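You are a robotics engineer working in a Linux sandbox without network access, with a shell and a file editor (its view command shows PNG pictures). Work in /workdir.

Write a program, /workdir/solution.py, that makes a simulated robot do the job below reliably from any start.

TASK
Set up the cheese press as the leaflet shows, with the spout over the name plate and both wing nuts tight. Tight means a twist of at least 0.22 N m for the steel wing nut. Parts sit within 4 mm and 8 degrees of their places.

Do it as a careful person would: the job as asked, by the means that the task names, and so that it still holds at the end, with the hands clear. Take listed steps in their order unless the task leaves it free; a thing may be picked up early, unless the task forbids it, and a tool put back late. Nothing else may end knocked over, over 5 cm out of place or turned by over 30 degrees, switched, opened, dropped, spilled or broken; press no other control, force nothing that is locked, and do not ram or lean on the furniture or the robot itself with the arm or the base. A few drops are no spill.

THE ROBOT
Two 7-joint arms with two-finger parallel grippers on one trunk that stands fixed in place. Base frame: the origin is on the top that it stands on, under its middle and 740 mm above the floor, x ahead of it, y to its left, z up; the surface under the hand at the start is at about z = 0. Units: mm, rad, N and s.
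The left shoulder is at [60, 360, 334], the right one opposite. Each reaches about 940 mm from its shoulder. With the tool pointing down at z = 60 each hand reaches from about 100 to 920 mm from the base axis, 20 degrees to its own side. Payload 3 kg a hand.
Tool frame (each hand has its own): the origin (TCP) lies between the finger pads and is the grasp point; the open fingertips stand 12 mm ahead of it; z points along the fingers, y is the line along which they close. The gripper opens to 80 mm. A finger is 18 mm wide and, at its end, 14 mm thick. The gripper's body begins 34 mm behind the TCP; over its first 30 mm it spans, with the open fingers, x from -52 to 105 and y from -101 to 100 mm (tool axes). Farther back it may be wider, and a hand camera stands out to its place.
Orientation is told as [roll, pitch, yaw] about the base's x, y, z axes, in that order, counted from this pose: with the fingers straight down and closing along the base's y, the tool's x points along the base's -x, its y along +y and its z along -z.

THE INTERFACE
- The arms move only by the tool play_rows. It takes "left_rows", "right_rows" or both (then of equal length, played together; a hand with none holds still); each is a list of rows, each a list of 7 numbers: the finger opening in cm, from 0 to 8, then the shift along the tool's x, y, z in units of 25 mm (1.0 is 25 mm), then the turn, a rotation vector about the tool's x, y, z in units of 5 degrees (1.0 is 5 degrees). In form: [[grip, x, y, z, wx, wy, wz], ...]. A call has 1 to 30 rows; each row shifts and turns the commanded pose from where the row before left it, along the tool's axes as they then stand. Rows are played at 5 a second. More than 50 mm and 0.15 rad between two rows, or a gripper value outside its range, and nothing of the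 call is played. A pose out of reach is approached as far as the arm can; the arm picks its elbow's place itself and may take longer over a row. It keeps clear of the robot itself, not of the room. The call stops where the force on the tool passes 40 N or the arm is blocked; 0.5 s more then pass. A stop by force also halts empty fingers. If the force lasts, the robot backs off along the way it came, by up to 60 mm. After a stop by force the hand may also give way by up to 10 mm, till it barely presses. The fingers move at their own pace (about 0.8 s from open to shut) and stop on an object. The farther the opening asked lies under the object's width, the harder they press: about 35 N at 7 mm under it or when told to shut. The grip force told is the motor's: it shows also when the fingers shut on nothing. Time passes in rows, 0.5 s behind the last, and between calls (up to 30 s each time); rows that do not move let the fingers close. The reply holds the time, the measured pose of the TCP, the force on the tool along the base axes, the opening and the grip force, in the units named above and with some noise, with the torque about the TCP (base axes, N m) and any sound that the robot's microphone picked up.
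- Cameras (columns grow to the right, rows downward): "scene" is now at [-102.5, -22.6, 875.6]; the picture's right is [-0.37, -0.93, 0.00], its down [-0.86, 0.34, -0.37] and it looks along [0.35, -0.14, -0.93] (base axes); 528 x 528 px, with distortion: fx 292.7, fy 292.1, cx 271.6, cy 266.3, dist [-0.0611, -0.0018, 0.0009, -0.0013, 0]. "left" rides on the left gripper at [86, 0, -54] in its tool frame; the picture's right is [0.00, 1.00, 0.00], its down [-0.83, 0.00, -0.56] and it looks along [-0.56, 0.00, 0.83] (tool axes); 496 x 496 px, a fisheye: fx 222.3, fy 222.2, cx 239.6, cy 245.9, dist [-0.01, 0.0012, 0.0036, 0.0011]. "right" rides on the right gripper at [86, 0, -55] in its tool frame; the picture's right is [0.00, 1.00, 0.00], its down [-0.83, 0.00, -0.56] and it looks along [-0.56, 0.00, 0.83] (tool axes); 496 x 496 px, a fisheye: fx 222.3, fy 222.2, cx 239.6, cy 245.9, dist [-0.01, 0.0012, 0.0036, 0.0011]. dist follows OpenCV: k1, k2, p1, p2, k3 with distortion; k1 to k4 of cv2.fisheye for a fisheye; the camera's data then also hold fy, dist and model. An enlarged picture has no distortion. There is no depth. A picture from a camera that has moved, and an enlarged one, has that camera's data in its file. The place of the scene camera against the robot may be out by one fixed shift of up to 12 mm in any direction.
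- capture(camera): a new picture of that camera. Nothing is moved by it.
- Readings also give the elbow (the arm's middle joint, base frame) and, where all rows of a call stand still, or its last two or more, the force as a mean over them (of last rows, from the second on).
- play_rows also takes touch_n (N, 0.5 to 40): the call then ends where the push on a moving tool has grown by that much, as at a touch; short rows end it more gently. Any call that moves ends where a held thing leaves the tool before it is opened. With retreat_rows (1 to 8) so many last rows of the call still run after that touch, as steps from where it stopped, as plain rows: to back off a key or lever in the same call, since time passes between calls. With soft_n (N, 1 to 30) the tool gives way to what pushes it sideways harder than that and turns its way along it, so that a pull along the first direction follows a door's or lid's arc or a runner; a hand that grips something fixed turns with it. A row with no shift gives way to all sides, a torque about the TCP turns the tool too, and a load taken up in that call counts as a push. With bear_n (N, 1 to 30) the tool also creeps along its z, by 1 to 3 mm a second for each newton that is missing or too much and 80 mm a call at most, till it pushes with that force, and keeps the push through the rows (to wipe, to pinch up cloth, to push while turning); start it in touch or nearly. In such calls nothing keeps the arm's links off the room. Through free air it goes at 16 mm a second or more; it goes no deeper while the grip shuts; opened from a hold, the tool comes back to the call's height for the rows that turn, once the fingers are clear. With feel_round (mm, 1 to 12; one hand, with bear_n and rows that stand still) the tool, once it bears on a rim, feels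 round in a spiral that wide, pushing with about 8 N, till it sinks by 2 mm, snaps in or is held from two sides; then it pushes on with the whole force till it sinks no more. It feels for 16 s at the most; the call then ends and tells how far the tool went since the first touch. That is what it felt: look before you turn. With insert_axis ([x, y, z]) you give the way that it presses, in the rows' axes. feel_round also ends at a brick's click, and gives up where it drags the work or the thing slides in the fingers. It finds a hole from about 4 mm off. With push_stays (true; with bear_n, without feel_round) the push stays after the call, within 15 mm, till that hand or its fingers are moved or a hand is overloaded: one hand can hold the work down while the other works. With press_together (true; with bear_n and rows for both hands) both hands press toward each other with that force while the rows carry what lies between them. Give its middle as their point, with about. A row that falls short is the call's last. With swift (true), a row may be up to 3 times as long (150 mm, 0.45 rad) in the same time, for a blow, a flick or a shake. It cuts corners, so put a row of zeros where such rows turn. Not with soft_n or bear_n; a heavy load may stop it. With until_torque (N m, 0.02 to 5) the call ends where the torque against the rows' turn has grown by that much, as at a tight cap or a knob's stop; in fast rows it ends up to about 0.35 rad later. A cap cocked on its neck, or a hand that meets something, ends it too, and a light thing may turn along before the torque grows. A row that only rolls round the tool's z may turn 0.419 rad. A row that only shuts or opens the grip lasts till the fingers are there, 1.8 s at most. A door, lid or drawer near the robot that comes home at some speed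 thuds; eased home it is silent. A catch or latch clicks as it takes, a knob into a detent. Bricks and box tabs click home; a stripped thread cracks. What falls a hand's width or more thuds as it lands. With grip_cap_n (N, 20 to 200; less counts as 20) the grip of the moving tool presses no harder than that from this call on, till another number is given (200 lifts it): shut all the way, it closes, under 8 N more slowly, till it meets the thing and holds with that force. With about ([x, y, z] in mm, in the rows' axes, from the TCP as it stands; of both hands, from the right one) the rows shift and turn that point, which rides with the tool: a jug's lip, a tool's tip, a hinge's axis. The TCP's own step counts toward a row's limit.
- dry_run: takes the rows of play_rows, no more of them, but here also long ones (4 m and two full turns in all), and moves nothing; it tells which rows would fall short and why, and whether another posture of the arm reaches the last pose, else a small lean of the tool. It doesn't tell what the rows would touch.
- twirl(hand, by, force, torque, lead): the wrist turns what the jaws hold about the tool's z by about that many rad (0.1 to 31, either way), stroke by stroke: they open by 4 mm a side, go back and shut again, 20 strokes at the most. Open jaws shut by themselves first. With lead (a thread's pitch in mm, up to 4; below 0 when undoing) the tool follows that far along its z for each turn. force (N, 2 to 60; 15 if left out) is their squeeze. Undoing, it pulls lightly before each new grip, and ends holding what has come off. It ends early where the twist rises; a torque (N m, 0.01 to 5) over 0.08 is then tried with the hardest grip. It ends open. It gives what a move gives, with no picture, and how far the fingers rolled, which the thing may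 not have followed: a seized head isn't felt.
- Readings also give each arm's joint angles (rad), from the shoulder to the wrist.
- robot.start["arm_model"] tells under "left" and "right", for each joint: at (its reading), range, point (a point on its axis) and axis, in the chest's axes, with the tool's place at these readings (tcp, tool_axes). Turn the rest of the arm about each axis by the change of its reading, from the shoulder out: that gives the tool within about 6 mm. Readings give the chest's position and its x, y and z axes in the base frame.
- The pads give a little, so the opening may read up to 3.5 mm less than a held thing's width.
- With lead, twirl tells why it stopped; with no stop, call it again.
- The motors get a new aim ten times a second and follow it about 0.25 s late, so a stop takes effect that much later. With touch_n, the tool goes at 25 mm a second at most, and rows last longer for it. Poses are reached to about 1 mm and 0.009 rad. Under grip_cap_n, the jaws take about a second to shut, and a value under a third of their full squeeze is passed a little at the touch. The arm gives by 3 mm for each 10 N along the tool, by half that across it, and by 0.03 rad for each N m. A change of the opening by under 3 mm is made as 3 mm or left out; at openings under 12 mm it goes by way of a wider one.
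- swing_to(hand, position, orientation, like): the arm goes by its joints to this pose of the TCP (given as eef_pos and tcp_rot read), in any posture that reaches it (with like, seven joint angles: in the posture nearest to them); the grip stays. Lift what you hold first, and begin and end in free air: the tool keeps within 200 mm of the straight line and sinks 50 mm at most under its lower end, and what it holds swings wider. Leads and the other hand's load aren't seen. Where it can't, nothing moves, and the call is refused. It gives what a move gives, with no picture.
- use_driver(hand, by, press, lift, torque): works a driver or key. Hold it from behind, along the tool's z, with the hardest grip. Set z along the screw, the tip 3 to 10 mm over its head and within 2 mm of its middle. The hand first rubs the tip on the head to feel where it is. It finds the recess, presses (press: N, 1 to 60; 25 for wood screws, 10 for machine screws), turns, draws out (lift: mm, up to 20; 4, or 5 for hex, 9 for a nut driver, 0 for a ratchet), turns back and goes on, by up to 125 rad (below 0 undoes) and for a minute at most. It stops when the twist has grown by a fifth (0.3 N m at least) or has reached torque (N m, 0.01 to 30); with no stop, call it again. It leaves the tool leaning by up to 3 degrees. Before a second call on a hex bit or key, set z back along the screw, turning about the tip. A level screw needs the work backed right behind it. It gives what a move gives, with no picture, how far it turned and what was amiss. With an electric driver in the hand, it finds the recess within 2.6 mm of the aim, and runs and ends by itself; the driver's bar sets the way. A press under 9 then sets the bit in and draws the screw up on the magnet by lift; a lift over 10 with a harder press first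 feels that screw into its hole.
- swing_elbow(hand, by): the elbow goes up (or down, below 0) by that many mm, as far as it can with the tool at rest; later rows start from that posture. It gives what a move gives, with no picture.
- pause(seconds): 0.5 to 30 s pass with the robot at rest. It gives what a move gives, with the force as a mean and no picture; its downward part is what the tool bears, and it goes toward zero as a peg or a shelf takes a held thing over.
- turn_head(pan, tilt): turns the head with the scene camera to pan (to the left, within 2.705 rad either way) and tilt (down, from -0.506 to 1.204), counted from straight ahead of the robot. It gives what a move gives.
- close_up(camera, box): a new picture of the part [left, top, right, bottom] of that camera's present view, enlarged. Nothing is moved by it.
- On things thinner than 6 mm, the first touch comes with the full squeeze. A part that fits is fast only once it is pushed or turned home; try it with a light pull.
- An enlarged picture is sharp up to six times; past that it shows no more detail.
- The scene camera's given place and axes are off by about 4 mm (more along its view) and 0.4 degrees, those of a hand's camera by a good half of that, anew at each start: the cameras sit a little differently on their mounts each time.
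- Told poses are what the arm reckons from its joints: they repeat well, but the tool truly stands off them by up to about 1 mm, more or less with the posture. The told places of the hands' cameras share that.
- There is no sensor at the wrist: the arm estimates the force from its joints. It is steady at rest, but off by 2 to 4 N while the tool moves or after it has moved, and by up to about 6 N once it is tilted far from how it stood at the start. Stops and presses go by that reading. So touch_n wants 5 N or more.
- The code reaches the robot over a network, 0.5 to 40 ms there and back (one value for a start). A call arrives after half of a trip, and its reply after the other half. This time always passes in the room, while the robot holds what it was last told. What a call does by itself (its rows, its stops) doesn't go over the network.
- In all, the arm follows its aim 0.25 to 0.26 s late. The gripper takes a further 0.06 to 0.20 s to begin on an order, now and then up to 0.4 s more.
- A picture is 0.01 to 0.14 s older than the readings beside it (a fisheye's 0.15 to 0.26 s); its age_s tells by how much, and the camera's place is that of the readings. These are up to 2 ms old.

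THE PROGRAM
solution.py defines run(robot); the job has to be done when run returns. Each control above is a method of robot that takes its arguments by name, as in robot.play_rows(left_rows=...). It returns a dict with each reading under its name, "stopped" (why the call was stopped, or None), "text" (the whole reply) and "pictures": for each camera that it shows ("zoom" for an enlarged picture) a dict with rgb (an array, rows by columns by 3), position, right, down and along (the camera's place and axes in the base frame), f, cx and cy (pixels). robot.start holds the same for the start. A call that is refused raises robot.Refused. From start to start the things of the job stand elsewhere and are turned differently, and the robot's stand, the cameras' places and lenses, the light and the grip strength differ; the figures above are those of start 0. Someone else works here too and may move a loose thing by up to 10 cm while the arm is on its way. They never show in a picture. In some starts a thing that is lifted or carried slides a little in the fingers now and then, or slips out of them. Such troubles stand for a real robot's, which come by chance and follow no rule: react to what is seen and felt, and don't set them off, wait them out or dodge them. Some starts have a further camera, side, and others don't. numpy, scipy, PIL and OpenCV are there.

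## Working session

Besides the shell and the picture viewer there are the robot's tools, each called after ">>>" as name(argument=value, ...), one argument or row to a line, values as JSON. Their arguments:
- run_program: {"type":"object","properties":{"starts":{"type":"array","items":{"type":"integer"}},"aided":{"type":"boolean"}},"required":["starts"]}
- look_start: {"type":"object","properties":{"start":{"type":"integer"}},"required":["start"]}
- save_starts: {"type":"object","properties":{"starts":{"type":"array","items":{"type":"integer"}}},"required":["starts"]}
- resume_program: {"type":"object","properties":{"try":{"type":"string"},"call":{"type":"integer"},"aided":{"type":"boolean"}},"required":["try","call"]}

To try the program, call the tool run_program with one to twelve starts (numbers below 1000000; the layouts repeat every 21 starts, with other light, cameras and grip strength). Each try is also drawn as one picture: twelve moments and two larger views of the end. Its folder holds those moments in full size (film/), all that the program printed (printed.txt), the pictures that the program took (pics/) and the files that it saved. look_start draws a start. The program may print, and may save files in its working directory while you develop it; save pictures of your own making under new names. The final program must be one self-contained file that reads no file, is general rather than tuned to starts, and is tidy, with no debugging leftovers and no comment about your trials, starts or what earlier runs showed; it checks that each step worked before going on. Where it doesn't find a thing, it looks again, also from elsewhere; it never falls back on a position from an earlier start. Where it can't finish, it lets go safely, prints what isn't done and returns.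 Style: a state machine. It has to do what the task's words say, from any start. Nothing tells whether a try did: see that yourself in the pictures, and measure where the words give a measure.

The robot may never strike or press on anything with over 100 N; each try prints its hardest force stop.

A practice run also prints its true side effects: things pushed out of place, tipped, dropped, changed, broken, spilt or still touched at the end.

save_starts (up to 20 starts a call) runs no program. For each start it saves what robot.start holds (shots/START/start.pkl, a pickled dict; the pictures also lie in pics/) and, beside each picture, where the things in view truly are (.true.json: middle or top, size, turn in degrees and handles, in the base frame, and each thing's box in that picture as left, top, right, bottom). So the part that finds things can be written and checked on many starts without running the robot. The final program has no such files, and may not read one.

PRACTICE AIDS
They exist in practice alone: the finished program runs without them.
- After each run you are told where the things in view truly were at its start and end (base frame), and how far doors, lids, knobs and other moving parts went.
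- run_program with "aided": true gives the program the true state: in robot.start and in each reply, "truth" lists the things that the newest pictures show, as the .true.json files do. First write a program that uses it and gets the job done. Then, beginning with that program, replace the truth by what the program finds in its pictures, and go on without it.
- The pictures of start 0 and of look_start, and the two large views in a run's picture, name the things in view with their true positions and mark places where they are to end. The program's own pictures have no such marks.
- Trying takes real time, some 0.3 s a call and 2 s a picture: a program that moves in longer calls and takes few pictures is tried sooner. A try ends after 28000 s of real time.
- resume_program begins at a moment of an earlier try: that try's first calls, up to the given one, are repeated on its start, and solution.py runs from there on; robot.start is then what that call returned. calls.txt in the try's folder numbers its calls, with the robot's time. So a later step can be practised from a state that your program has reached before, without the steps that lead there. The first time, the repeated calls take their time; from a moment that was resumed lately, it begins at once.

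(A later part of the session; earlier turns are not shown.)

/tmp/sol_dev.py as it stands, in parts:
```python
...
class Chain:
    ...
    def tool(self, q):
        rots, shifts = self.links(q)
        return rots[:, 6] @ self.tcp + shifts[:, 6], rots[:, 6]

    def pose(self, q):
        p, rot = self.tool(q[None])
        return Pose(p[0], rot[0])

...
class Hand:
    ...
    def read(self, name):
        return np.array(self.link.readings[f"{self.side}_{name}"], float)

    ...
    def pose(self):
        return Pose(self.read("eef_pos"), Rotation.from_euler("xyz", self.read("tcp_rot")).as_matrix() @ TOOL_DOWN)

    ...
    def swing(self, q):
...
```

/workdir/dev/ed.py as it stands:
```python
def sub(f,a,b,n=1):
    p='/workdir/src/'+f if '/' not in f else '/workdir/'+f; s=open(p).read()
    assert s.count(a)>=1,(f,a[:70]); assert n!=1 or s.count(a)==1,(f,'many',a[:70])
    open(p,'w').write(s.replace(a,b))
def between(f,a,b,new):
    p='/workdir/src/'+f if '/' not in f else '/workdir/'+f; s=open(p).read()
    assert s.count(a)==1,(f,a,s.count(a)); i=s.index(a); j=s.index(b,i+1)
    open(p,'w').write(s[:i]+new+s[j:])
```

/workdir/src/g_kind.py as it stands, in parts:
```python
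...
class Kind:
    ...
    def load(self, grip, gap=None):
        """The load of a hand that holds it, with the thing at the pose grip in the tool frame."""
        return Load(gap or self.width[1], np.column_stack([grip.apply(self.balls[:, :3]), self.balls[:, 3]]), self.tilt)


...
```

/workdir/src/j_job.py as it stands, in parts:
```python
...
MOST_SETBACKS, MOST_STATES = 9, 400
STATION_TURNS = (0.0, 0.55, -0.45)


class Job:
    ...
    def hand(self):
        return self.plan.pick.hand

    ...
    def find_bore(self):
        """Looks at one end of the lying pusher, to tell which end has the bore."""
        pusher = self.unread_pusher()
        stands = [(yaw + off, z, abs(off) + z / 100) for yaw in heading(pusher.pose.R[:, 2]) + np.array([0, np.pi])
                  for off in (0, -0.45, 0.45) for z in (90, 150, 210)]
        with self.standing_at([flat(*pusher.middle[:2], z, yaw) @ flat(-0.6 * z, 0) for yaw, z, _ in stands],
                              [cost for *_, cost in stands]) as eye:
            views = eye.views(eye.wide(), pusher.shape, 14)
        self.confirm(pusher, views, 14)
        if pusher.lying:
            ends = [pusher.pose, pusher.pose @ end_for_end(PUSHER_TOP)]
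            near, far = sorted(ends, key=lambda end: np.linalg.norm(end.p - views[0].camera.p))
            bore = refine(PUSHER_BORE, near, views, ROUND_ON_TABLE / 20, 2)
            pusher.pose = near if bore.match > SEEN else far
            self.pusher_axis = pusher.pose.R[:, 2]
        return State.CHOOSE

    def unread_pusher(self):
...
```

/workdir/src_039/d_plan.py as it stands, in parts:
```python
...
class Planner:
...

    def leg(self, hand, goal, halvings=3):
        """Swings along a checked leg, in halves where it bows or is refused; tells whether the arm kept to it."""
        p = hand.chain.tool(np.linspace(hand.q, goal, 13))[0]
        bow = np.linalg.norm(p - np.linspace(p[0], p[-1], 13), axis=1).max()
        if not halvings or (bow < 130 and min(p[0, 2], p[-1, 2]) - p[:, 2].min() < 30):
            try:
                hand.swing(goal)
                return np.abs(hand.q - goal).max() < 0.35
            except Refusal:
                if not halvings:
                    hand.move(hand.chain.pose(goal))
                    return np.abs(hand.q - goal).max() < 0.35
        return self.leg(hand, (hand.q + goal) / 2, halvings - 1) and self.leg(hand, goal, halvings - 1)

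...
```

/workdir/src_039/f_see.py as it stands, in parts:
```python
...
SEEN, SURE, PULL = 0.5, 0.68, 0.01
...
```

```bash
cd /workdir && cat src/i_room.py src/g_kind.py
```

```text
# ---------------------------------------------------------------------------------------------
# The hand cameras
# ---------------------------------------------------------------------------------------------
CAMERA = np.array([86.0, 0.0, -54.0])
# The borders of one finger's black pad in the tool frame, with the jaws wide open.
PAD_LINES = np.array([[(7.5, 50.1, -3.95), (8.0, 49.75, 8.1)], [(5.8, 48.95, -4.9), (-8.7, 48.95, -4.9)],
                      [(7.45, 43, 10.6), (7.45, 48, 10.6)], [(-9.95, 42, -4.85), (-9.95, 48, -4.85)]])
PADS = marks(*(line(a * (1, side, 1), b * (1, side, 1), NONE, NONE, 0.6) for a, b in PAD_LINES for side in (1, -1)))


class Eye:
    """A hand's camera, with the shift that corrects its told place."""

    def __init__(self, hand):
        self.hand, self.shift = hand, NONE

    def view(self, picture):
        return View.of(picture, self.hand.pose.R @ self.shift, gripper_shape(self.hand.gap).at(self.hand.pose))

    def wide(self):
        self.hand.link.call("pause", seconds=0.5)
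        return self.view(self.hand.link.call("capture", camera=self.hand.side)["pictures"][self.hand.side])

    def zoom(self, wide, points):
        pixels, last = wide.project(points)[0], len(wide.tone) - 1
        half = np.clip(np.ptp(pixels, axis=0).max() / 2, 25, last / 2)
        middle = np.clip((pixels.min(0) + pixels.max(0)) / 2, half, last - half)
        region = [int(value) for value in (*(middle - half), *(middle + half))]
        return self.view(self.hand.link.call("close_up", camera=self.hand.side, box=region)["pictures"]["zoom"])

    def views(self, wide, shape, margin):
        """An enlarged view of the shape if it shows small; else the wide one, and enlarged ones of its small pieces."""
        def small(hulls, size):
            grown = [np.vstack([hull + shift for shift in circle(margin, 0, 4)]) for hull in hulls]
            shown = [(points, *wide.project(points)) for points in grown]
            return [self.zoom(wide, points) for points, pixels, inside in shown
                    if inside.all() and np.ptp(pixels, axis=0).max() < size]

        return small([shape.corners], 200) or [wide, *small(shape.hulls, 80)]

    def plan_view(self):
        wide = self.wide()
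        x, y = wide.camera.p[:2].round()
        outward = 1 if self.hand.side == "left" else -1
        tiles = [self.zoom(wide, circle(325, 0, 8, x + dx, y + outward * dy)[1::2])
                 for dx in (-170, 230) for dy in (-480, -90, 300)]
        return plan_view([wide, *tiles], (-100, 900), (y - 660, y + 660))

    def calibrate(self):
        """Finds the camera's true place from where it sees the open fingers."""
        self.hand.jaws(80)
        self.shift = NONE
        view = self.zoom(self.wide(), self.hand.pose.apply([(0, -58, 0), (0, 58, 0)]))
        view.cover, tool = NOTHING, self.hand.pose
        guesses = [tool @ flat(0.83 * up - 0.56 * far, y, 0.56 * up + 0.83 * far)
                   for far in (-10, -5, 0, 5, 10) for y in (-6, -3, 0, 3, 6) for up in (-6, -3, 0, 3, 6)]
        fit = max((refine(PADS, guess, [view], np.array([4, 4, 4, 0, 0, 0.0]), 2.0, tool.R) for guess in guesses),
                  key=lambda fit: fit.match)
        if fit.match < 0.7:
            raise Trouble(f"the {self.hand.side} camera does not show the fingers")
        self.shift = -tool.inverse().apply(fit.pose.p)


# ---------------------------------------------------------------------------------------------
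# What is known of the room
# ---------------------------------------------------------------------------------------------
BACK_WALL = prism(1275, 0, 0, 2000, 0, (500, 2000))
WALL_SHELF = prism(1160, 0, 520, 2000, 0, (500, 2000))
UNSURVEYED = prism(400, 0, 0, 270, 0, (250, 2000))


class Room:
    def __init__(self):
        self.table = None
        self.leaflet = None
        self.base = None
        self.clutter = []
        self.loose = []
        self.placed = []
        self.doubted = []

    @property
    def press(self):
        return [self.base, *self.placed]

    @property
    def things(self):
        return [thing for thing in (self.leaflet, *self.press, *self.loose) if thing]

    def cover(self, *left_out):
        return together(thing.shape for thing in self.things if thing not in left_out)

    def solids(self):
        """The solids that the arms keep clear of, by the thing that they belong to."""
        solids = {thing: thing.solids for thing in (*self.loose, *self.placed)}
        rest = UNSURVEYED if self.table is None else prism(0, self.table + WALL_GAP + 1000, 0, 2000, 0, (2000, 1000))
        solids["room"] = [BACK_WALL, WALL_SHELF, rest, *self.clutter]
        if self.base:
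            solids["board"], solids["rods"] = self.base.solids[:1], self.base.solids[1:]
            solids["pegs"] = [prism(*peg[:2], 0, PEG_TOP, 4) for peg in self.base.pose.apply(PEGS)]
        if self.leaflet:
            pose = self.leaflet.pose
            solids["leaflet"] = [prism(*pose.p[:2], 0, 268, 4, (214, 96.5), pose.yaw, 0.58)]
        return solids

    def move_press(self, change):
        for thing in self.press:
            thing.pose = change @ thing.pose

    def fit_press(self, views, reach, cover=NOTHING):
        """Fits the base with all that is on it; it counts as moved only if it is seen well."""
        pose = self.base.pose
        whole = together(thing.shape for thing in self.press).at(pose.inverse())
        fit = locate(whole, [pose], views, reach, ON_TABLE, cover + self.cover(*self.press), PULL)
        if fit.match > SEEN and fit.count > 40:
            self.move_press(fit.pose @ pose.inverse())
            return True
        return False

    def greyness(self, view, side):
        """By how much the middle of a long side of the base is less yellow than its ends; nan if it is hidden."""
        def yellowness(xs):
            points = self.base.pose.apply([(x, side * (BOARD_HALF[1] + 2), z) for x in xs for z in (11, 16, 21)])
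            pixels, shown = view.project(points)
            shown &= ~(view.cover + self.cover(self.base)).hides(view.camera.p, points)
            return np.median(sample(view.tone, pixels[None, shown])[0, :, 2]) if shown.mean() > 0.3 else np.nan

        return yellowness([*range(-112, -66, 4), *range(68, 113, 4)]) - yellowness(range(-44, 45, 4))

    def refit(self, thing, views, reach):
        """Fits a thing to close views near where it was seen, in its other rests too; tells whether it is there."""
        kind, cover = thing.kind, self.cover(thing, *([self.base] if thing.on_press else []))
        spot = flat(*thing.middle[:2])

        def fit_near(guesses):
            freedom = ROUND_ON_TABLE if kind.is_round and abs(guesses[0].R[2, 2]) > 0.99 else ON_TABLE
            rough = locate(kind.shape, guesses if freedom[5] else guesses[:1], views, reach, freedom, cover)
            return refine(kind.shape, rough.pose, views, freedom, 2, cover=cover)

        fit = fit_near([spot @ flat(0, 0, 0, yaw * reach / kind.size) @ spot.inverse() @ thing.pose for yaw in (0, -0.6, 0.6)])
        rests = [spot.inverse() @ thing.pose] if thing.on_press else [rest.pose for rest in kind.rests]
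        for rest in rests if fit.match < SURE else ():
            other = fit_near([spot @ spin @ rest for spin in yaws(int(kind.size))])
            fit = other if other.match > fit.match + 0.05 else fit
        doubts = sum(k is kind and np.linalg.norm(p - thing.middle) < 15 for k, p in self.doubted)
        if fit.match < kind.least_match * 0.9 ** doubts:
            return False
        thing.pose = fit.pose
        if kind is TRAY:
            spout = locate(SPOUT, [fit.pose @ spin for spin in yaws(90)], views, 2, ROUND_ON_TABLE / 10,
                           cover + PAN.at(fit.pose))
            if spout.match > SURE and spout.count > 22:
                thing.pose = flat(*fit.pose.p, heading(SPOUT.at(spout.pose).corners.mean(0) - fit.pose.p) + np.pi / 2)
        return True

    def survey(self, views, wanted):
        """Finds the base, the wanted kinds and what else stands on the table."""
        charts = [Chart(view) for view in views]
        if self.table is None:
            self.table = charts[0].left_edge()
        self.loose, self.clutter, known = [], [], []

        def look_for(kind, count=1):
            found = pick_out(kind, count, charts, self.table, known, self.doubted) if count else []
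            known.extend(found)
            return found

        self.leaflet = next(iter(look_for(LEAFLET)), self.leaflet)
        if self.base is None:
            self.base = next(iter(look_for(BASE)), None)
        elif not self.fit_press(views, 8):
            for base in pick_out(BASE, 1, charts, self.table, known):
                turned = wrap(base.pose.yaw - self.base.pose.yaw, np.pi)
                self.move_press(flat(*base.pose.p, self.base.pose.yaw + turned) @ self.base.pose.inverse())
        if self.base:
            known.extend(thing for thing in self.press if thing not in known)
            for chart in charts:
                chart.account_for(together(thing.shape for thing in self.press), 6)
        for kinds, width in (((TRAY, HOOP, BEAM, FOLLOWER), 62), ((SPRING, NUT, PUSHER), 18)):
            for kind in kinds:
                self.loose += look_for(kind, wanted.count(kind))
            self.clutter += [solid for chart in charts for solid in chart.clutter(self.table, width)]

    def free_spots(self, thing, count):
        """Well spread places on the table with room for the thing, each with its cost."""
        spots = np.array([(x, y, 10.0) for x in range(170, 621, 30) for y in range(-660, 661, 30)])
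        solids = [solid for owner, own in self.solids().items() if owner is not thing for solid in own]
        free = prism_distance(spots, solids + ROBOT_SOLIDS) - thing.kind.size
        cost = (np.linalg.norm(spots[:, :2] - (400, 0.4 * self.base.pose.p[1]), axis=1) / 130
                + np.maximum(0, 70 - free) / 25)
        cost[(free < 15) | ~on_table(spots, self.table, thing.kind.size + 60)] = np.inf
        found = []
        while len(found) < count and np.isfinite(cost.min()):
            best = cost.argmin()
            found.append((spots[best, :2], cost[best]))
            cost[np.linalg.norm(spots - spots[best], axis=1) < 110] = np.inf
        return found


# ---------------------------------------------------------------------------------------------
# The things of the job
# ---------------------------------------------------------------------------------------------
# Colours as tones against the table's, with their spread.
WOOD = ((0.58, -0.15, -0.09), (0.25, 0.06, 0.10))
METAL = ((0.40, -0.30, -0.46), (0.45, 0.08, 0.10))
WHITE = ((0.75, -0.29, -0.40), (0.45, 0.09, 0.16))
GREEN = ((0.00, -0.80, -0.36), (0.80, 0.25, 0.25))
REDWOOD = ((-0.14, 0.07, 0.00), (0.14, 0.04, 0.08))
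BARE = ((0.00, 0.00, 0.00), (0.30, 0.07, 0.11))
ANY_BARE = ((-0.05, 0.00, 0.00), (0.25, 0.06, 0.08))

ON_SIDE = Pose(NONE, turn((1, 0, 0), np.pi / 2))
HALF_TURN = flat(0, 0, 0, np.pi)


@dataclass
class Rest:
    """A way to lie on the table. The period is the turn after which it looks the same; 0 if it always does."""
    pose: Pose
    period: float


@dataclass(eq=False)
class Grasp:
    """The tool's pose in the thing's frame, and how much less liked it is than the best."""
    pose: Pose
    cost: float
    seats: bool = True


@dataclass(eq=False)
class Kind:
    """Spins are the poses under which it stays the same; width is the gap of the jaws on it.

    It may be tipped by tilt while it is carried, and counts as seen if a fit matches by least_match.
    """
    name: str
    shape: Shape
    colour: tuple
    rests: list
    spins: list = None
    grasps: list = None
    opening: float = 0.0
    width: tuple = None
    balls: np.ndarray = None
    tilt: float = 1.5
    least_match: float = SEEN

    @property
    def middle(self):
        return (self.shape.corners.min(0) + self.shape.corners.max(0)) / 2

    @property
    def is_round(self):
        return not self.rests[0].period

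    @property
    def size(self):
        return float(np.linalg.norm(self.shape.corners - self.middle, axis=1).max())

    def load(self, grip, gap=None):
        """The load of a hand that holds it, with the thing at the pose grip in the tool frame."""
        return Load(gap or self.width[1], np.column_stack([grip.apply(self.balls[:, :3]), self.balls[:, 3]]), self.tilt)


def resting(shape, rot, period):
    corners = shape.corners @ rot.T
    return Rest(Pose(-at_height((corners.min(0) + corners.max(0)) / 2, corners[:, 2].min()), rot), period)


def twice(shape):
    return shape + shape.at(HALF_TURN)


def yaws(count):
    return [flat(0, 0, 0, 2 * np.pi * k / count) for k in range(count)]


def end_for_end(height):
    return Pose(UP * height, TOOL_DOWN)


def balls(radius, *centres):
    return np.array([(*centre, radius) for centre in np.vstack(centres)])


def pinches(point, yaw, leans, by_tips=0, cost=0.0):
    """Grasps round the point. A low thing is taken by the tips' lower corner, as it lies (1) or as it stands (-1)."""
    grasps = []
    for lean in leans:
        rot, slant = tool_down(yaw, lean), np.sin(2 * lean)
        on_pad = np.array([4 * slant * by_tips, 0, 5 + 2 * abs(slant)]) if by_tips else NONE
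        grasps.append(Grasp(Pose(point - rot @ on_pad, rot), cost + min(abs(lean), 0.8) * (3.0 if lean > 0 else 4.0)))
    return grasps


def rim_pinches(degrees, side):
    """Grasps on the tray's rim. The side tells where the camera is, which has to see the spout to seat the tray."""
    return [grasp for angle in np.radians(degrees)
            for grasp in pinches(yawed(angle) @ (TRAY_R - 1, 0, 22), angle + side * np.pi / 2, LEANS[:5])]


def beam_pinches(xs, y, z, leans, easy_span):
    return [grasp for x in xs for grasp in pinches((x, y, z), 0, LEANS[:leans], cost=abs(x) / easy_span)]


def spare(grasps, rest=ORIGIN):
    """Grasps, given for the thing in that rest, that only serve to bring it out of a cramped place."""
    return [Grasp(rest.inverse() @ grasp.pose, grasp.cost + 1, False) for grasp in grasps]


def tip_pinches():
    """Grasps on the tips of a wing nut that rests on them; they seat it unless the hand would come from below."""
    point = at_height(ON_WINGS.pose.apply(UP * WING_GRIP), 8)
    grasps = spare([grasp for yaw in (np.pi / 2, -np.pi / 2) for grasp in pinches(point, yaw, LEANS[:7], -1, 2.5)],
                   ON_WINGS.pose)
    return [Grasp(grasp.pose, grasp.cost, grasp.pose.R[2, 2] < 0.25) for grasp in grasps]


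def leaflet_shape():
    to_card = Pose(NONE, np.array([[0, 0, 1], [1, 0, 0], [0, 1, 0]], float))
    return slab([(-96.5, 0), (96.5, 0), (66, 265)], -209, 209, 12).at(to_card)


ROD = drum(ROD_R, BOARD_TOP, ROD_TOP, 8, 1).at(flat(ROD_X, 0))
BOARD = box((-BOARD_HALF[0], BOARD_HALF[0]), (-BOARD_HALF[1], BOARD_HALF[1]), (0, BOARD_TOP), 6, 2.2)
WING_OUTLINE = [(7.3, 11.5), (8.3, 3), (15.2, 4.7), (20.8, 12.5), (20.8, 20.4), (15.7, 22.9), (11.4, 20.4)]
PAN = drum(TRAY_R, 0, TRAY_TOP, 5, 0.6, TRAY_R - 3.3, TRAY_FLOOR) + marks(ring(50, 9.5, 6))
SPOUT = drum(4.7, TRAY_R, SPOUT_END, 2).at(ON_SIDE.shifted(UP * 10.5))
TRAY_SHAPE = PAN + SPOUT
HOOP_SHAPE = drum(HOOP_R, 0, HOOP_TOP, 5, 0, HOOP_R - HOOP_WALL, CURD_TOP)
FOLLOWER_SHAPE = drum(DISC_R, 0, DISC_TOP, 4, 0.5) + drum(KNOB_R, DISC_TOP, KNOB_TOP, 3, 3)
PUSHER_BORE = marks(ring(KNOB_R + 1, 0, 2, -1, -1))
PUSHER_SHAPE = drum(PUSHER_R, 0, PUSHER_TOP, 2.5, 1) + PUSHER_BORE
BEAM_HOLE = marks(ring(BEAM_HOLE_R, BEAM_TOP, 1.5, -1), ring(BEAM_HOLE_R, 0, 1.5, -1, -1))
BEAM_SHAPE = (box((-BEAM_HALF[0], BEAM_HALF[0]), (-BEAM_HALF[1], BEAM_HALF[1]), (0, BEAM_TOP), 4)
              + twice(BEAM_HOLE.at(flat(ROD_X, 0))))
SPRING_SHAPE = drum(SPRING_R, 0, SPRING_TOP, 1.5, 0, SPRING_BORE_R, -5) + marks(ring(SPRING_BORE_R, 0, 1.5, -1, -1))
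NUT_SHAPE = drum(BOSS_R, 0, BOSS_TOP, 2, 1) + twice(slab(WING_OUTLINE, -1, 1, 2.1).at(ON_SIDE))
ROD_END = drum(ROD_R - 0.1, ROD_TOP - 17, ROD_TOP - 0.15, 1.2, 1)
ROD_END.edges = ROD_END.edges[ROD_END.edges[:, 8] >= 0]
ON_WINGS = resting(NUT_SHAPE, turn((1, 0, 0), 0.5) @ ON_SIDE.R, 2 * np.pi)
LEANS = (0.0, 0.3, -0.3, 0.55, -0.55, 0.8, -0.8, 1.0, -1.0, 1.25, -1.25, 1.57, -1.57)

LEAFLET = Kind("leaflet", leaflet_shape(), WHITE, [Rest(ORIGIN, 2 * np.pi)])
BASE = Kind("base", BOARD + twice(ROD), WOOD, [Rest(ORIGIN, np.pi)])
TRAY = Kind("drip tray", TRAY_SHAPE, METAL, [Rest(ORIGIN, 2 * np.pi)], [ORIGIN],
            rim_pinches(range(-60, 136, 15), 1) + rim_pinches(range(45, 241, 15), -1)
            + spare(rim_pinches(range(150, 241, 15), 1) + rim_pinches(range(-60, 31, 15), -1)),
            16, (1.5, 7), balls(18, circle(50, 10, 8), [(0, -80, 10)]), 0.35)
HOOP = Kind("curd hoop", HOOP_SHAPE, WHITE, [Rest(ORIGIN, 0), resting(HOOP_SHAPE, ON_SIDE.R, 2 * np.pi)], yaws(24),
            [grasp for yaw in (0, np.pi) for grasp in pinches((0, HOOP_R - 1.5, 70), yaw, LEANS[:9])],
            16, (1.5, 7), balls(19, circle(29, 15, 6), circle(29, 55, 6)), 0.35)
FOLLOWER = Kind("follower", FOLLOWER_SHAPE, WOOD, [Rest(ORIGIN, 0)], yaws(24),
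                pinches((0, 0, 30), 0, LEANS[:5]) + spare(pinches((0, 0, 30), 0, LEANS[5:8])),
                45, (20, 26), balls(14, circle(30, 10, 6)), 0.9)
PUSHER = Kind("pusher", PUSHER_SHAPE, REDWOOD, [Rest(ORIGIN, 0), resting(PUSHER_SHAPE, ON_SIDE.R, 2 * np.pi)],
              yaws(24), pinches((0, 0, 41), 0, LEANS), 66, (37, 44), balls(25, [(0, 0, 18)]), 0.9)
BEAM = Kind("beam", BEAM_SHAPE, WOOD, [Rest(ORIGIN, np.pi), resting(BEAM_SHAPE, ON_SIDE.R, np.pi)],
            [spin @ face for spin in yaws(2) for face in (ORIGIN, end_for_end(BEAM_TOP))],
            beam_pinches((0, -45, 45), 0, 17, 5, 18) + spare(beam_pinches(range(-80, 81, 40), 0, 17, 7, 30))
            + spare(beam_pinches((0, -45, 45), -BEAM_TOP / 2, 12, 5, 18), ON_SIDE),
            58, (19, 37), balls(19, [(x, 0, 11) for x in range(-96, 97, 24)]), 0.6, SURE)
SPRING = Kind("spring", SPRING_SHAPE, GREEN, [Rest(ORIGIN, 0), resting(SPRING_SHAPE, ON_SIDE.R, np.pi)],
              [spin @ end for spin in yaws(24) for end in (ORIGIN, end_for_end(SPRING_TOP))],
              pinches((0, 0, 23), 0, LEANS, 1), 34, (14, 20), balls(11, [(0, 0, 9)]))
NUT = Kind("wing nut", NUT_SHAPE, METAL,
           [resting(NUT_SHAPE, turn((0, 1, 0), roll) @ ON_SIDE.R, 2 * np.pi) for roll in (0, 0.37, -0.37)]
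           + [Rest(ORIGIN, np.pi), ON_WINGS], yaws(2),
           pinches((0, 0, WING_GRIP), np.pi / 2, LEANS, 1)
           + spare((grasp for yaw in np.radians([0, -18, 18, 90, 76, 104])
                    for grasp in pinches((0, -WING_GRIP if np.sin(yaw) > 0.5 else -9, 0), yaw, LEANS[:7], -1, 1)), ON_SIDE)
           + tip_pinches(),
           56, (11, 44), balls(10, [(0, 0, 7)]))


@dataclass(eq=False)
class Thing:
    kind: Kind
    pose: Pose
    match: float = 1.0
    on_press: bool = False

    @property
    def shape(self):
        return self.kind.shape.at(self.pose)

    @property
    def middle(self):
        return self.pose.apply(self.kind.middle)

    @property
    def lying(self):
        return abs(self.pose.R[2, 2]) < 0.9

    @property
    def roll(self):
        """How far a lying wing nut has rolled onto one wing."""
        return np.arctan(self.pose.R[2, 0] / self.pose.R[2, 1]) if self.kind is NUT and self.lying else 0.0

    @property
    def level_pose(self):
        return self.pose @ flat(0, 0, 0, -self.roll)

    @property
    def solids(self):
        return [prism_round(hull, hull[:, 2].min(), hull[:, 2].max(), 2) for hull in self.shape.hulls]
```

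```bash
cd /workdir && grep -n "STATE\|=refit\|=bore\|=plan\|locate" runs/040_start6/log.txt | sed -n 25,75p | cut -c1-170; python3 dev/lint.py
```

```text
148:=bore m0.59 n30 [-0.72 -0.7  -0.  ]
149:STATE choose call 96 t99 placed 0 setbacks 1
150:=plan pusher left cost 10.8 (5.0 1.8) press grasp [ 0.  0. 41.] lean 1.25 [ 0.58  0.05 -0.05  2.7  -0.82  0.42 -1.08] [ 0.17  0.54 -0.42  1.61  0.12  2.29 -3.25]
152:STATE approach call 96 t99 placed 0 setbacks 1
157:   locate m0.66 n133 moved [0.7 0.  0. ] -0.2deg
158:   locate m0.45 n101 moved [-0.7  0.4  0. ] 0.0deg
159:   locate m0.74 n104 moved [-18.2 -44.1  -0. ] 134.1deg
160:=refit pusher True m0.73 n104 at [420.  171.2  20.8] err [1.  0.2 0.8] yaw 134/134.0 tilt 90/90
162:STATE choose call 101 t104 placed 0 setbacks 1
163:=plan pusher left cost 10.8 (5.0 1.8) press grasp [ 0.  0. 41.] lean 1.25 [ 0.58  0.05 -0.05  2.7  -0.82  0.42 -1.08] [ 0.17  0.54 -0.42  1.61  0.12  2.29 -3.25]
165:STATE find_bore call 101 t104 placed 0 setbacks 1
172:   locate m0.82 n103 moved [-0.3  0.   0. ] 0.1deg
173:=refit pusher True m0.82 n103 at [419.7 171.3  20.8] err [0.7 0.3 0.8] yaw 134/134.0 tilt 90/90
175:=bore m0.63 n30 [-0.72 -0.7  -0.  ]
176:STATE choose call 108 t111 placed 0 setbacks 1
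177:=plan pusher left cost 10.8 (5.0 1.8) press grasp [ 0.  0. 41.] lean 1.25 [ 0.99  0.06 -0.45  2.71 -0.79  0.41 -1.1 ] [ 0.17  0.54 -0.42  1.61  0.12  2.29 -3.25]
179:STATE approach call 108 t111 placed 0 setbacks 1
184:   locate m0.67 n133 moved [ 0.4 -0.1  0. ] -0.2deg
185:   locate m0.43 n102 moved [-0.9  0.3  0. ] 0.0deg
186:   locate m0.75 n104 moved [-18.5 -44.2  -0. ] 134.0deg
187:=refit pusher True m0.75 n104 at [419.9 171.1  20.8] err [0.9 0.1 0.8] yaw 134/134.0 tilt 90/90
189:STATE choose call 113 t116 placed 0 setbacks 1
190:=plan pusher left cost 10.8 (5.0 1.8) press grasp [ 0.  0. 41.] lean 1.25 [ 0.99  0.06 -0.45  2.71 -0.79  0.41 -1.1 ] [ 0.17  0.54 -0.42  1.61  0.12  2.29 -3.25]
192:STATE find_bore call 113 t116 placed 0 setbacks 1
200:   locate m0.81 n103 moved [-0.1  0.2  0. ] 0.2deg
201:=refit pusher True m0.81 n103 at [419.8 171.4  20.8] err [0.8 0.4 0.8] yaw 134/134.0 tilt 90/90
203:=bore m0.63 n30 [-0.72 -0.7  -0.  ]
204:STATE choose call 121 t125 placed 0 setbacks 1
205:=plan pusher left cost 10.9 (5.0 1.8) press grasp [ 0.  0. 41.] lean 1.25 [ 0.15  0.06  0.37  2.7  -0.86  0.44 -1.05] [ 0.17  0.54 -0.42  1.61  0.12  2.29 -3.25]
207:STATE approach call 121 t125 placed 0 setbacks 1
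212:   locate m0.67 n133 moved [ 0.3 -0.3  0. ] -0.1deg
213:   locate m0.41 n101 moved [ 2.8 -2.4  0. ] 0.0deg
214:   locate m0.73 n104 moved [-18.4 -44.4  -0. ] 134.1deg
215:=refit pusher True m0.73 n104 at [420.1 171.1  20.8] err [1.1 0.1 0.8] yaw 134/134.0 tilt 90/90
217:STATE choose call 126 t130 placed 0 setbacks 1
218:=plan pusher left cost 10.9 (5.0 1.8) press grasp [ 0.  0. 41.] lean 1.25 [ 0.15  0.06  0.37  2.7  -0.86  0.44 -1.05] [ 0.17  0.54 -0.42  1.61  0.12  2.29 -3.25]
220:STATE find_bore call 126 t130 placed 0 setbacks 1
227:   locate m0.81 n103 moved [-0.7 -0.   0. ] 0.1deg
228:=refit pusher True m0.81 n103 at [419.4 171.2  20.8] err [0.4 0.2 0.8] yaw 134/134.0 tilt 90/90
230:=bore m0.63 n30 [-0.72 -0.7  -0.  ]
231:STATE choose call 133 t138 placed 0 setbacks 1
232:=plan pusher left cost 10.9 (5.0 1.8) press grasp [ 0.  0. 41.] lean 1.25 [ 0.94  0.06 -0.4   2.71 -0.79  0.41 -1.1 ] [ 0.17  0.54 -0.42  1.61  0.12  2.29 -3.25]
234:STATE approach call 133 t138 placed 0 setbacks 1
239:   locate m0.65 n133 moved [0.7 0.3 0. ] -0.1deg
240:   locate m0.39 n100 moved [7.6 4.9 0. ] 0.0deg
241:   locate m0.73 n104 moved [-18.1 -43.9   0. ] 134.1deg
242:=refit pusher True m0.74 n104 at [419.9 171.4  20.8] err [0.9 0.4 0.8] yaw 134/134.0 tilt 90/90
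244:STATE choose call 138 t143 placed 0 setbacks 1
245:=plan pusher left cost 10.9 (5.0 1.8) press grasp [ 0.  0. 41.] lean 1.25 [ 0.94  0.06 -0.4   2.71 -0.79  0.41 -1.1 ] [ 0.17  0.54 -0.42  1.61  0.12  2.29 -3.25]
247:STATE find_bore call 138 t143 placed 0 setbacks 1
254:   locate m0.81 n103 moved [-0.3 -0.1  0. ] 0.1deg
unused: ['_', '__add__', '__matmul__', 'approach', 'check', 'daemon', 'find_bore', 'finish', 'give_up', 'read_plate', 'recover', 'truth']
_gl {'r'}
long: [500, 559, 865, 1182, 1246, 1348, 1383, 1551, 1655, 1774, 2202, 2425, 2443, 2446, 2448, 2457, 2458, 2459, 2460, 2462, 2464, 2469, 2470, 2477, 2490, 2492, 2495, 2504, 2509, 2515, 2535, 2556, 2557] lines 2576
```

```bash
cd /workdir && cat > /tmp/e1.py <<'EOF'
exec(open('/workdir/dev/ed.py').read())
between('d_plan.py','    def leg(self, hand, goal, halvings=3):','            try:\n                hand.swing(goal)','''    def leg(self, hand, goal, halvings=3):
        """Swings along a checked leg, and tells whether the arm kept to it.

        The robot picks a way of its own for a swing that bows, sinks or tips a load much, so such legs go in halves.
        """
        p, rot = hand.chain.tool(np.linspace(hand.q, goal, 13))
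        bow = np.linalg.norm(p - np.linspace(p[0], p[-1], 13), axis=1).max()
        sink = min(p[0, 2], p[-1, 2]) - p[:, 2].min()
        tips = len(hand.load.balls) and (rot[:, 2] @ rot[0, 2]).min() < np.cos(0.3)
        if not halvings or (bow < 130 and sink < 30 and not tips):
''')
sub('j_job.py',"pusher.pose = near if bore.match > SEEN else far","pusher.pose = near if bore.match > BORE_SEEN else far")
sub('j_job.py',"""            self.pusher_axis = pusher.pose.R[:, 2]
""","""            self.pusher_axis = pusher.pose.R[:, 2]
        self.setbacks += 1
""")
sub('j_job.py',"STATION_TURNS = (0.0, 0.55, -0.45)\n","STATION_TURNS = (0.0, 0.55, -0.45)\nBORE_SEEN = 0.77\n")
EOF
cat dev/ed.py; python3 /tmp/e1.py; sed -n '/def leg/,/def travel/p' src/d_plan.py; awk 'length>120{print FILENAME":"FNR": "$0}' src/*.py
```

```text
def sub(f,a,b,n=1):
    p='/workdir/src/'+f if '/' not in f else '/workdir/'+f; s=open(p).read()
    assert s.count(a)>=1,(f,a[:70]); assert n!=1 or s.count(a)==1,(f,'many',a[:70])
    open(p,'w').write(s.replace(a,b))
def between(f,a,b,new):
    p='/workdir/src/'+f if '/' not in f else '/workdir/'+f; s=open(p).read()
    assert s.count(a)==1,(f,a,s.count(a)); i=s.index(a); j=s.index(b,i+1)
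    open(p,'w').write(s[:i]+new+s[j:])
    def leg(self, hand, goal, halvings=3):
        """Swings along a checked leg, and tells whether the arm kept to it.

        The robot picks a way of its own for a swing that bows, sinks or tips a load much, so such legs go in halves.
        """
        p, rot = hand.chain.tool(np.linspace(hand.q, goal, 13))
        bow = np.linalg.norm(p - np.linspace(p[0], p[-1], 13), axis=1).max()
        sink = min(p[0, 2], p[-1, 2]) - p[:, 2].min()
        tips = len(hand.load.balls) and (rot[:, 2] @ rot[0, 2]).min() < np.cos(0.3)
        if not halvings or (bow < 130 and sink < 30 and not tips):
            try:
                hand.swing(goal)
                return np.abs(hand.q - goal).max() < 0.35
            except Refusal:
                if not halvings:
                    hand.move(hand.chain.pose(goal))
                    return np.abs(hand.q - goal).max() < 0.35
        return self.leg(hand, (hand.q + goal) / 2, halvings - 1) and self.leg(hand, goal, halvings - 1)

    def travel(self, hand, goal):
src/d_plan.py:77:         return np.min([least, (apart(slice(None), mate, np.r_[LINK_BALLS[:, 4], WHOLE_HAND[:, 3]]) - margin).min(1) - 16,
src/d_plan.py:136:                 legs = [np.linspace(a, b, int(np.abs(b - a).max() / step) + 2) for a, b in zip(starts[good], stops[good])]
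src/f_see.py:58:         return 0.1 / (np.linalg.norm(self.project(points + 0.1 * directions)[0] - self.project(points)[0], axis=-1) + 1e-9)
src/g_kind.py:173:                     for grasp in pinches((0, -WING_GRIP if np.sin(yaw) > 0.5 else -9, 0), yaw, LEANS[:7], -1, 1)), ON_SIDE)
src/h_find.py:27:     return (x > TABLE_X[0] + margin) & (x < TABLE_X[1] - margin) & (y > table - TABLE_LENGTH + margin) & (y < table - margin)
src/h_find.py:129:     """The best fit of the shape near the guesses; each millimetre from the first guess counts against it by the pull."""
src/h_find.py:164:             fit = locate(kind.shape, turns_of(kind, rest, spot), [chart.view], 30 if kind is LEAFLET else 14, freedom, cover)
src/i_room.py:142:         fit = fit_near([spot @ flat(0, 0, 0, yaw * reach / kind.size) @ spot.inverse() @ thing.pose for yaw in (0, -0.6, 0.6)])
src/j_job.py:45:          *(Step(SPRING, flat(x, 0, 170), yaws(12), ROD_END.at(flat(x, 0)), 226, 213, 172.5, 190) for x in (-ROD_X, ROD_X)),
src/j_job.py:164:             grasps = [grasp for grasp in step.kind.grasps if least < grasp.cost <= most and (grasp.seats or not to_press)]
src/j_job.py:594:         """Two places beside the seat from which the held part does not hide the guide, and which look from two sides."""
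```

```bash
cd /workdir && cat src/h_find.py; cat dev/slips.py; for b in 035 036 037 038 039; do python3 dev/slips.py $b; done 2>&1 | cut -c1-170
```

```text
# ---------------------------------------------------------------------------------------------
# Finding the things on the table
# ---------------------------------------------------------------------------------------------
TABLE_X, TABLE_LENGTH, WALL_GAP = (-80.0, 775.0), 1395.0, 56.0
CELL, SMALL = 3, 40.0
ROBOT_SHAPE = drum(62, 0, 140, 99) + drum(40, 0, 450, 99) + together(
    (box((-95, 85), (-100, 100), (0, 40), 99) + drum(78, 0, 140, 99).at(flat(50, 0))
     + drum(68, 0, 450, 99).at(flat(60, 0))).at(flat(0, y)) for y in (-360, 360))


def likeness(tone, colour):
    mean, spread = np.array(colour, np.float32)
    return np.exp(-0.5 * (((tone - mean) / spread) ** 2).sum(-1))


def paint(image, pixels, value):
    cv2.fillConvexPoly(image, cv2.convexHull(np.clip(pixels, -9999, 9999).round().astype(np.int32)), value)


def disc(radius):
    return cv2.getStructuringElement(cv2.MORPH_ELLIPSE, (2 * int(radius) + 1,) * 2)


def on_table(points, table, margin):
    """Which points lie on the table, whose left edge is at y = table."""
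    x, y = points[..., 0], points[..., 1]
    return (x > TABLE_X[0] + margin) & (x < TABLE_X[1] - margin) & (y > table - TABLE_LENGTH + margin) & (y < table - margin)


class Chart:
    """A plan view with its tones against the table's, and the part of it that is not yet accounted for."""

    def __init__(self, view):
        self.view = view
        tone = cv2.resize(view.tone, None, fx=1 / CELL, fy=1 / CELL, interpolation=cv2.INTER_AREA)
        cells = np.stack(np.meshgrid(np.arange(tone.shape[1]), np.arange(tone.shape[0])), -1)
        self.ground = view.place(cells * CELL + (CELL - 1) / 2, 0)
        x, y = self.ground[..., 0], self.ground[..., 1]
        table = np.median(tone[(x > 130) & (x < 520) & (np.abs(y) < 450)], axis=0)
        for _ in range(2):
            bare = (likeness(tone - table, BARE) ** 2 + 1e-3)[..., None] * np.ones(3, np.float32)
            table = cv2.GaussianBlur(tone * bare, (0, 0), 45 / CELL) / cv2.GaussianBlur(bare, (0, 0), 45 / CELL)
            table = np.median(table[(x > 130) & (x < 520) & (np.abs(y) < 450)], axis=0) * 0.2 + table * 0.8
        self.plain, self.tone = tone, tone - table
        self.open = np.ones(x.shape, np.uint8)
        self.account_for(view.cover + ROBOT_SHAPE)

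    def cells(self, points):
        return (self.view.project(points)[0] - (CELL - 1) / 2) / CELL

    def silhouette(self, shape):
        inside = np.zeros_like(self.open)
        for hull in shape.hulls:
            paint(inside, self.cells(hull), 1)
        return inside

    def account_for(self, shape, margin=0):
        self.open &= 1 - cv2.dilate(self.silhouette(shape), disc(margin / CELL))

    def left_edge(self):
        """The y of the table's edge along the wall."""
        x, y = self.ground[0, :, 0], self.ground[3:-3, 0, 1]
        rows = np.median(self.plain[:, (x > 130) & (x < 700), 1:], axis=1)
        step = np.linalg.norm(rows[6:] - rows[:-6], axis=1) + np.linalg.norm(rows[4:-2] - rows[2:-4], axis=1)
        return y[(step * (y > 420)).argmax()]

    def clutter(self, table, width):
        """Solids round the unknown things of that width or more, which are then accounted for."""
        strange = (likeness(self.tone, ANY_BARE) < 0.25) & (self.ground[..., 0] > 140) & on_table(self.ground, table, 6)
        strange = cv2.morphologyEx(strange * self.open, cv2.MORPH_OPEN, disc(1))
        strange = cv2.morphologyEx(cv2.morphologyEx(strange, cv2.MORPH_CLOSE, disc(3)), cv2.MORPH_OPEN, disc(2))
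        count, labels = cv2.connectedComponents(strange)
        solids = []
        for patch in (labels == label for label in range(1, count)):
            inner = 2 * CELL * cv2.distanceTransform(patch.astype(np.uint8), cv2.DIST_L2, 3).max()
            if inner >= width:
                points = self.ground[patch]
                paint(self.open, self.cells(np.vstack([points + shift for shift in circle(10, 0, 8)])), 0)
                if points[:, 1].mean() * self.view.camera.p[1] > 0:
                    solids.append(prism_round(points, 0, min(175, 3.5 * inner), 12))
        return solids

    def guesses(self, kind, rest, table, keep):
        """Poses at which the kind's colour fills its outline and ends there."""
        like = likeness(self.tone, kind.colour) * self.open
        hulls = [rest.pose.apply(hull) for hull in kind.shape.hulls[:1 if kind is BASE else None]]
        if kind is LEAFLET:
            hulls = box((-210, 210), (-96.5, -72), (0, 24), 99).hulls
        height = np.vstack(hulls)[:, 2].max() * 0.75
        scale = self.view.camera.p[2] / (self.view.camera.p[2] - height) / CELL
        size = int(np.linalg.norm(np.vstack(hulls)[:, :2], axis=1).max() * scale) + 7
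        angles = np.arange(0, max(rest.period, 0.01), np.pi / 18 if size > 40 else np.pi / 9)
        if kind is LEAFLET:
            angles = np.radians(np.arange(-120, -59, 3))
        scores = []
        for yaw in angles:
            inside = np.zeros((2 * size + 1,) * 2, np.uint8)
            for hull in hulls:
                paint(inside, (hull @ yawed(yaw).T)[:, :2] * (scale, -scale) + size, 1)
            around = cv2.dilate(inside, disc(6)) - cv2.dilate(inside, disc(2))
            scores.append(cv2.filter2D(like, -1, inside / inside.sum() - around / around.sum(),
                                       borderType=cv2.BORDER_CONSTANT))
        score, yaw = np.max(scores, 0), angles[np.argmax(scores, 0)]
        places = self.view.camera.p + (self.ground - self.view.camera.p) / (scale * CELL)
        score *= on_table(places, table, 22) & (prism_distance(places, ROBOT_SOLIDS) > 0)
        found = []
        while len(found) < keep and score.max() > 0.12:
            peak = np.unravel_index(score.argmax(), score.shape)
            found.append((score[peak], flat(*places[peak][:2], 0, yaw[peak])))
            cv2.circle(score, (int(peak[1]), int(peak[0])), min(size - 2, 14), 0, -1)
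        return found

    def support(self, thing):
        """How well the thing's outline is open and filled with its colour; a small one needs bare table round it."""
        inside = self.silhouette(thing.shape)
        around = cv2.dilate(inside, disc(7)) - cv2.dilate(inside, disc(3))

        def share(region, colour):
            cells = (region & self.open) > 0
            return likeness(self.tone[cells], colour).sum() / (cells.sum() + 1)

        shown = (inside & self.open).sum() / (inside.sum() + 1)
        filled = share(inside, thing.kind.colour) / (0.2 if thing.kind is NUT else 0.35)
        alone = (share(around, ANY_BARE) / 0.72) ** 1.5 if thing.kind.size < SMALL else 1.0
        return np.minimum((shown / 0.8, filled, alone), 1).prod()


def locate(shape, guesses, views, reach, freedom, cover=NOTHING, pull=0.0):
    """The best fit of the shape near the guesses; each millimetre from the first guess counts against it by the pull."""
    def worth(fit):
        return fit.match * fit.count / (fit.count + 10) - pull * fit.pose.apart(guesses[0])[0]

    starts, pitch = [], 0.0
    for group in [[view] for view in views] + [views] * (len(views) > 1):
        more, step = scan(shape, guesses, group, reach, cover)
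        starts, pitch = starts + more, max(pitch, step)
    fits = [refine(shape, start, views, freedom, 1.5 * pitch, cover=cover) for start in starts]
    return max(fits, key=worth, default=Fit(guesses[0], 0.0, 0.0))


def turns_of(kind, rest, spot):
    """Poses that a rough guess of a resting thing may stand for."""
    if kind is TRAY:
        angles = np.arange(0, 2 * np.pi, 0.08)
    elif not rest.period:
        angles = [0.0]
    elif kind in (LEAFLET, BASE, BEAM):
        angles = np.arange(-3, 4) * 0.035
    else:
        angles = np.add.outer(np.arange(0, rest.period, np.pi), np.arange(-2, 3) * 0.17).ravel()
    return [spot @ flat(0, 0, 0, yaw) @ rest.pose for yaw in angles]


def find(kind, charts, table, known, rests):
    """All that looks like the kind in the charts, best first."""
    cover, found = together(thing.shape for thing in known), []
    for rest in rests:
        guesses = sorted(((*guess, chart) for chart in charts for guess in chart.guesses(kind, rest, table, 8)),
                         key=lambda guess: -guess[0])
        for score, spot, chart in guesses[:12]:
            if score < 0.45 * guesses[0][0]:
                break
            freedom = ON_TABLE if rest.period else ROUND_ON_TABLE
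            fit = locate(kind.shape, turns_of(kind, rest, spot), [chart.view], 30 if kind is LEAFLET else 14, freedom, cover)
            thing = Thing(kind, fit.pose)
            thing.match = fit.match * chart.support(thing) * fit.count / (fit.count + 5)
            found.append(thing)
    return sorted(found, key=lambda thing: -thing.match)


def pick_out(kind, count, charts, table, known, doubted=()):
    """Up to so many things of the kind, which are then accounted for. Other rests are tried if the first is poor."""
    def worth(thing):
        return thing.match * 0.7 ** sum(k is kind and np.linalg.norm(p - thing.middle) < 15 for k, p in doubted)

    found = []
    for rests in (kind.rests[:1], kind.rests[1:]):
        found = sorted(found + find(kind, charts, table, known, rests), key=worth, reverse=True)
        best = []
        for thing in found:
            if worth(thing) > 0.35 and all(np.linalg.norm(thing.middle - other.middle) > 17 for other in best):
                best.append(thing)
        if len(best) >= count and worth(best[count - 1]) > 0.7:
            break
    for thing in best[:count]:
        for chart in charts:
            chart.account_for(thing.shape, 6)
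    return best[:count]
import sys,glob,re
for run in sorted(glob.glob('runs/%s_start*'%sys.argv[1]) if len(sys.argv)<3 else sum((glob.glob('runs/%s_start*'%a) for a in sys.argv[1:]),[])):
    try: L=open(run+'/log.txt').read().splitlines()
    except: continue
    out=[]; state=''; kind=''; gap=None; ev=[]
    for i,l in enumerate(L):
        if l.startswith('STATE'): 
            prev=state; state=l.split()[1]
            if state=='carry' and prev=='grasp': ev.append([kind,gap,'ok'])
        if l.startswith('=refit'): kind=' '.join(l.split()[1:3]).replace(' True','').replace(' False','')
        m=re.search(r' g([\d.]+)/(\d+)',l)
        if m and state=='grasp' and int(m.group(2))>10: gap=float(m.group(1))
        if l.startswith('!!') and ('left the tool' in l or 'slipped' in l) and not (ev and ev[-1][2]!='ok' and state=='carry' and 'slipped' in l):
            if state=='grasp': ev.append([kind,gap,'LOST@grasp'])
            elif ev: ev[-1][2]='LOST@'+state
    print(run[5:],' '.join('%s%.0f%s'%(k[:2] if k[:1]!='w' else 'N',g or 0,'' if r=='ok' else '*'+r[5:8]) for k,g,r in ev))
035_start1 dr3 cu4 fo23 pu42*gra pu41 be34 sp17 sp17 N41 N41
035_start10 dr3 cu4 fo23 pu41 be34 sp17 sp17 N41 N41
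035_start11 dr3 cu3 fo23 pu42 be34 sp17 sp18 N41
035_start12 
035_start13 dr3 cu4 fo23 pu41 be34 sp17 sp16 N41 N15
035_start2 dr3 cu4 fo23 pu42*gra pu42 be34 sp18 sp17 N41
035_start3 dr3 cu4 fo23 pu42 be34 sp17 sp18 N15 N40 N15 N40
035_start4 dr3*car dr5 cu3 fo23 pu0*gra pu42 be34 sp17 sp17 N41 N41 N40*sea N40
035_start5 dr3 dr5 dr3 cu3 fo23 pu42 be34 sp17 sp17 N41*gra N41 N41
035_start6 
035_start8 dr3 cu4 fo23 pu42 be34 sp17 sp17 N40
035_start9 dr3 cu4*car cu5 fo23 pu42 be34 sp17 sp18 N41 N41
036_start65 dr3 cu3 fo23 pu41 be34 sp18*car sp18 sp18 N41 N41*car N40*sea
036_start69 dr5 cu3 fo23 pu41 be34 sp18 sp17 N41 N41
036_start70 dr3 cu4 fo0*gra fo23 pu42 be34 sp18 sp18 N41 N41
036_start71 dr3 cu4 fo23*car fo23 pu42 be34 sp18 sp18 N41*car N16 N40*car N41 N40*car N40 N41*car
036_start74 dr4 cu3 fo23 pu41 be34 sp17 sp18 N41 N16
036_start75 dr3 cu0*gra cu3 fo23 pu42 be34 sp16 sp0*gra sp16 N41 N41 N41
036_start77 dr4 cu3 fo23 pu42 be34 sp17 sp17 N41 N41
036_start78 dr3 dr5 cu4 fo23 pu42 be34 sp17 sp0*gra
036_start79 dr5 cu3 fo23 pu41 be34 be34 sp18 sp17 N41 N41
036_start80 dr3 dr3 dr3 dr3 dr5 dr3 dr3 cu4 fo23 pu42 be34 sp17 sp0*gra sp17 N41 N41
036_start81 dr3 cu4 fo23 pu42 be34 sp17 sp17 N41 N41
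036_start82 dr3 cu3 fo23 pu42 be34 be34 sp18 sp18 N41 N41 N14 N40*sea
037_start101 dr4 cu4 fo23 pu41 be34 be34 be34 sp17 sp18 N41 N41 N41 N41 N41 N40*sea
037_start102 dr3 cu4 fo23 pu42 be34*car be34 sp17 sp17 N41 N41
037_start103 dr3 cu4 fo23 pu42 be34 sp18 sp18 N41 N14 N40
037_start84 dr3 cu3 fo23 pu42 be34 sp16 sp18 N41 N41
037_start85 dr3*sea cu4 fo23 pu42 be34 sp17 sp18 N41 N41 N41 N41 N40*car N40
037_start86 dr3 cu4 fo23 pu41 be34 sp18 sp0*gra sp18 N41 N41*car N41 N41 N4*gra N41
037_start87 dr5 cu5 fo23 pu42 be34 be34 be34 be34 be34
037_start88 dr4 cu3 fo23 pu42 be34 sp16 sp17 N41 N41
037_start92 dr4*car dr4 cu4 fo23 pu41 be34 sp18 sp18 N41 N41 N41 N40*car N41
037_start95 dr3 cu4 fo23 pu41 be34 sp17 sp18 N41 N15 N41
037_start97 dr3 cu5 fo23 pu41 be34 sp17
037_start99 dr3 dr5 cu4 fo23 pu42 be34 sp17 sp17 N41 N41
038_start101 N41 N41 N40*sea
038_start103 N41 N41 N14 N41
038_start84 N41 N41 N41 N41 N41
038_start85 N41 N41 N15 N15 N41
038_start86 N0*gra N41 N41 N41
038_start88 N41 N41 N41 N41
038_start92 N41 N41 N41 N40*sea
038_start95 N14 N41 N15 N41
039_start108 dr3 cu3 fo23 pu42 be34*car be0*gra be34 sp17 sp18 N0*gra N15 N41 N41
039_start109 dr3 cu3 fo23 pu42 be34 sp17 sp17 N41 N41
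039_start110 dr3 cu4 fo23*car fo23 pu41 be34 sp17 sp17 N41 N41
039_start111 dr5 cu0*gra cu3 fo23 pu42 be34 sp18*car sp17 sp0*gra sp17 N41 N41
039_start112 dr3 cu4 fo23 pu42 be34 sp17 sp18 N41 N41
039_start114 dr4 cu4 fo23 pu42 be34 sp16 sp18 N41 N41
039_start115 dr0*gra dr4 cu0*gra cu4 fo23 pu41 be34 sp17 sp17 N41*gra N41 N0*gra N41
039_start117 dr3 dr4 dr3 cu5 fo23 pu41 be34 sp17 sp17 N41 N41
039_start118 dr3 cu4 fo23 pu42 be34 sp17 sp17 N41 N15 N41
039_start119 dr4 cu4 fo23 pu42 be34 sp17 sp17 N41 N41
039_start121 dr5 cu3 fo23 pu41 be34 be34 sp17 sp17 N41 N41
039_start122 dr4 cu4 fo23 pu41 be34 be34 sp17 sp0*gra sp16 N41 N41
```

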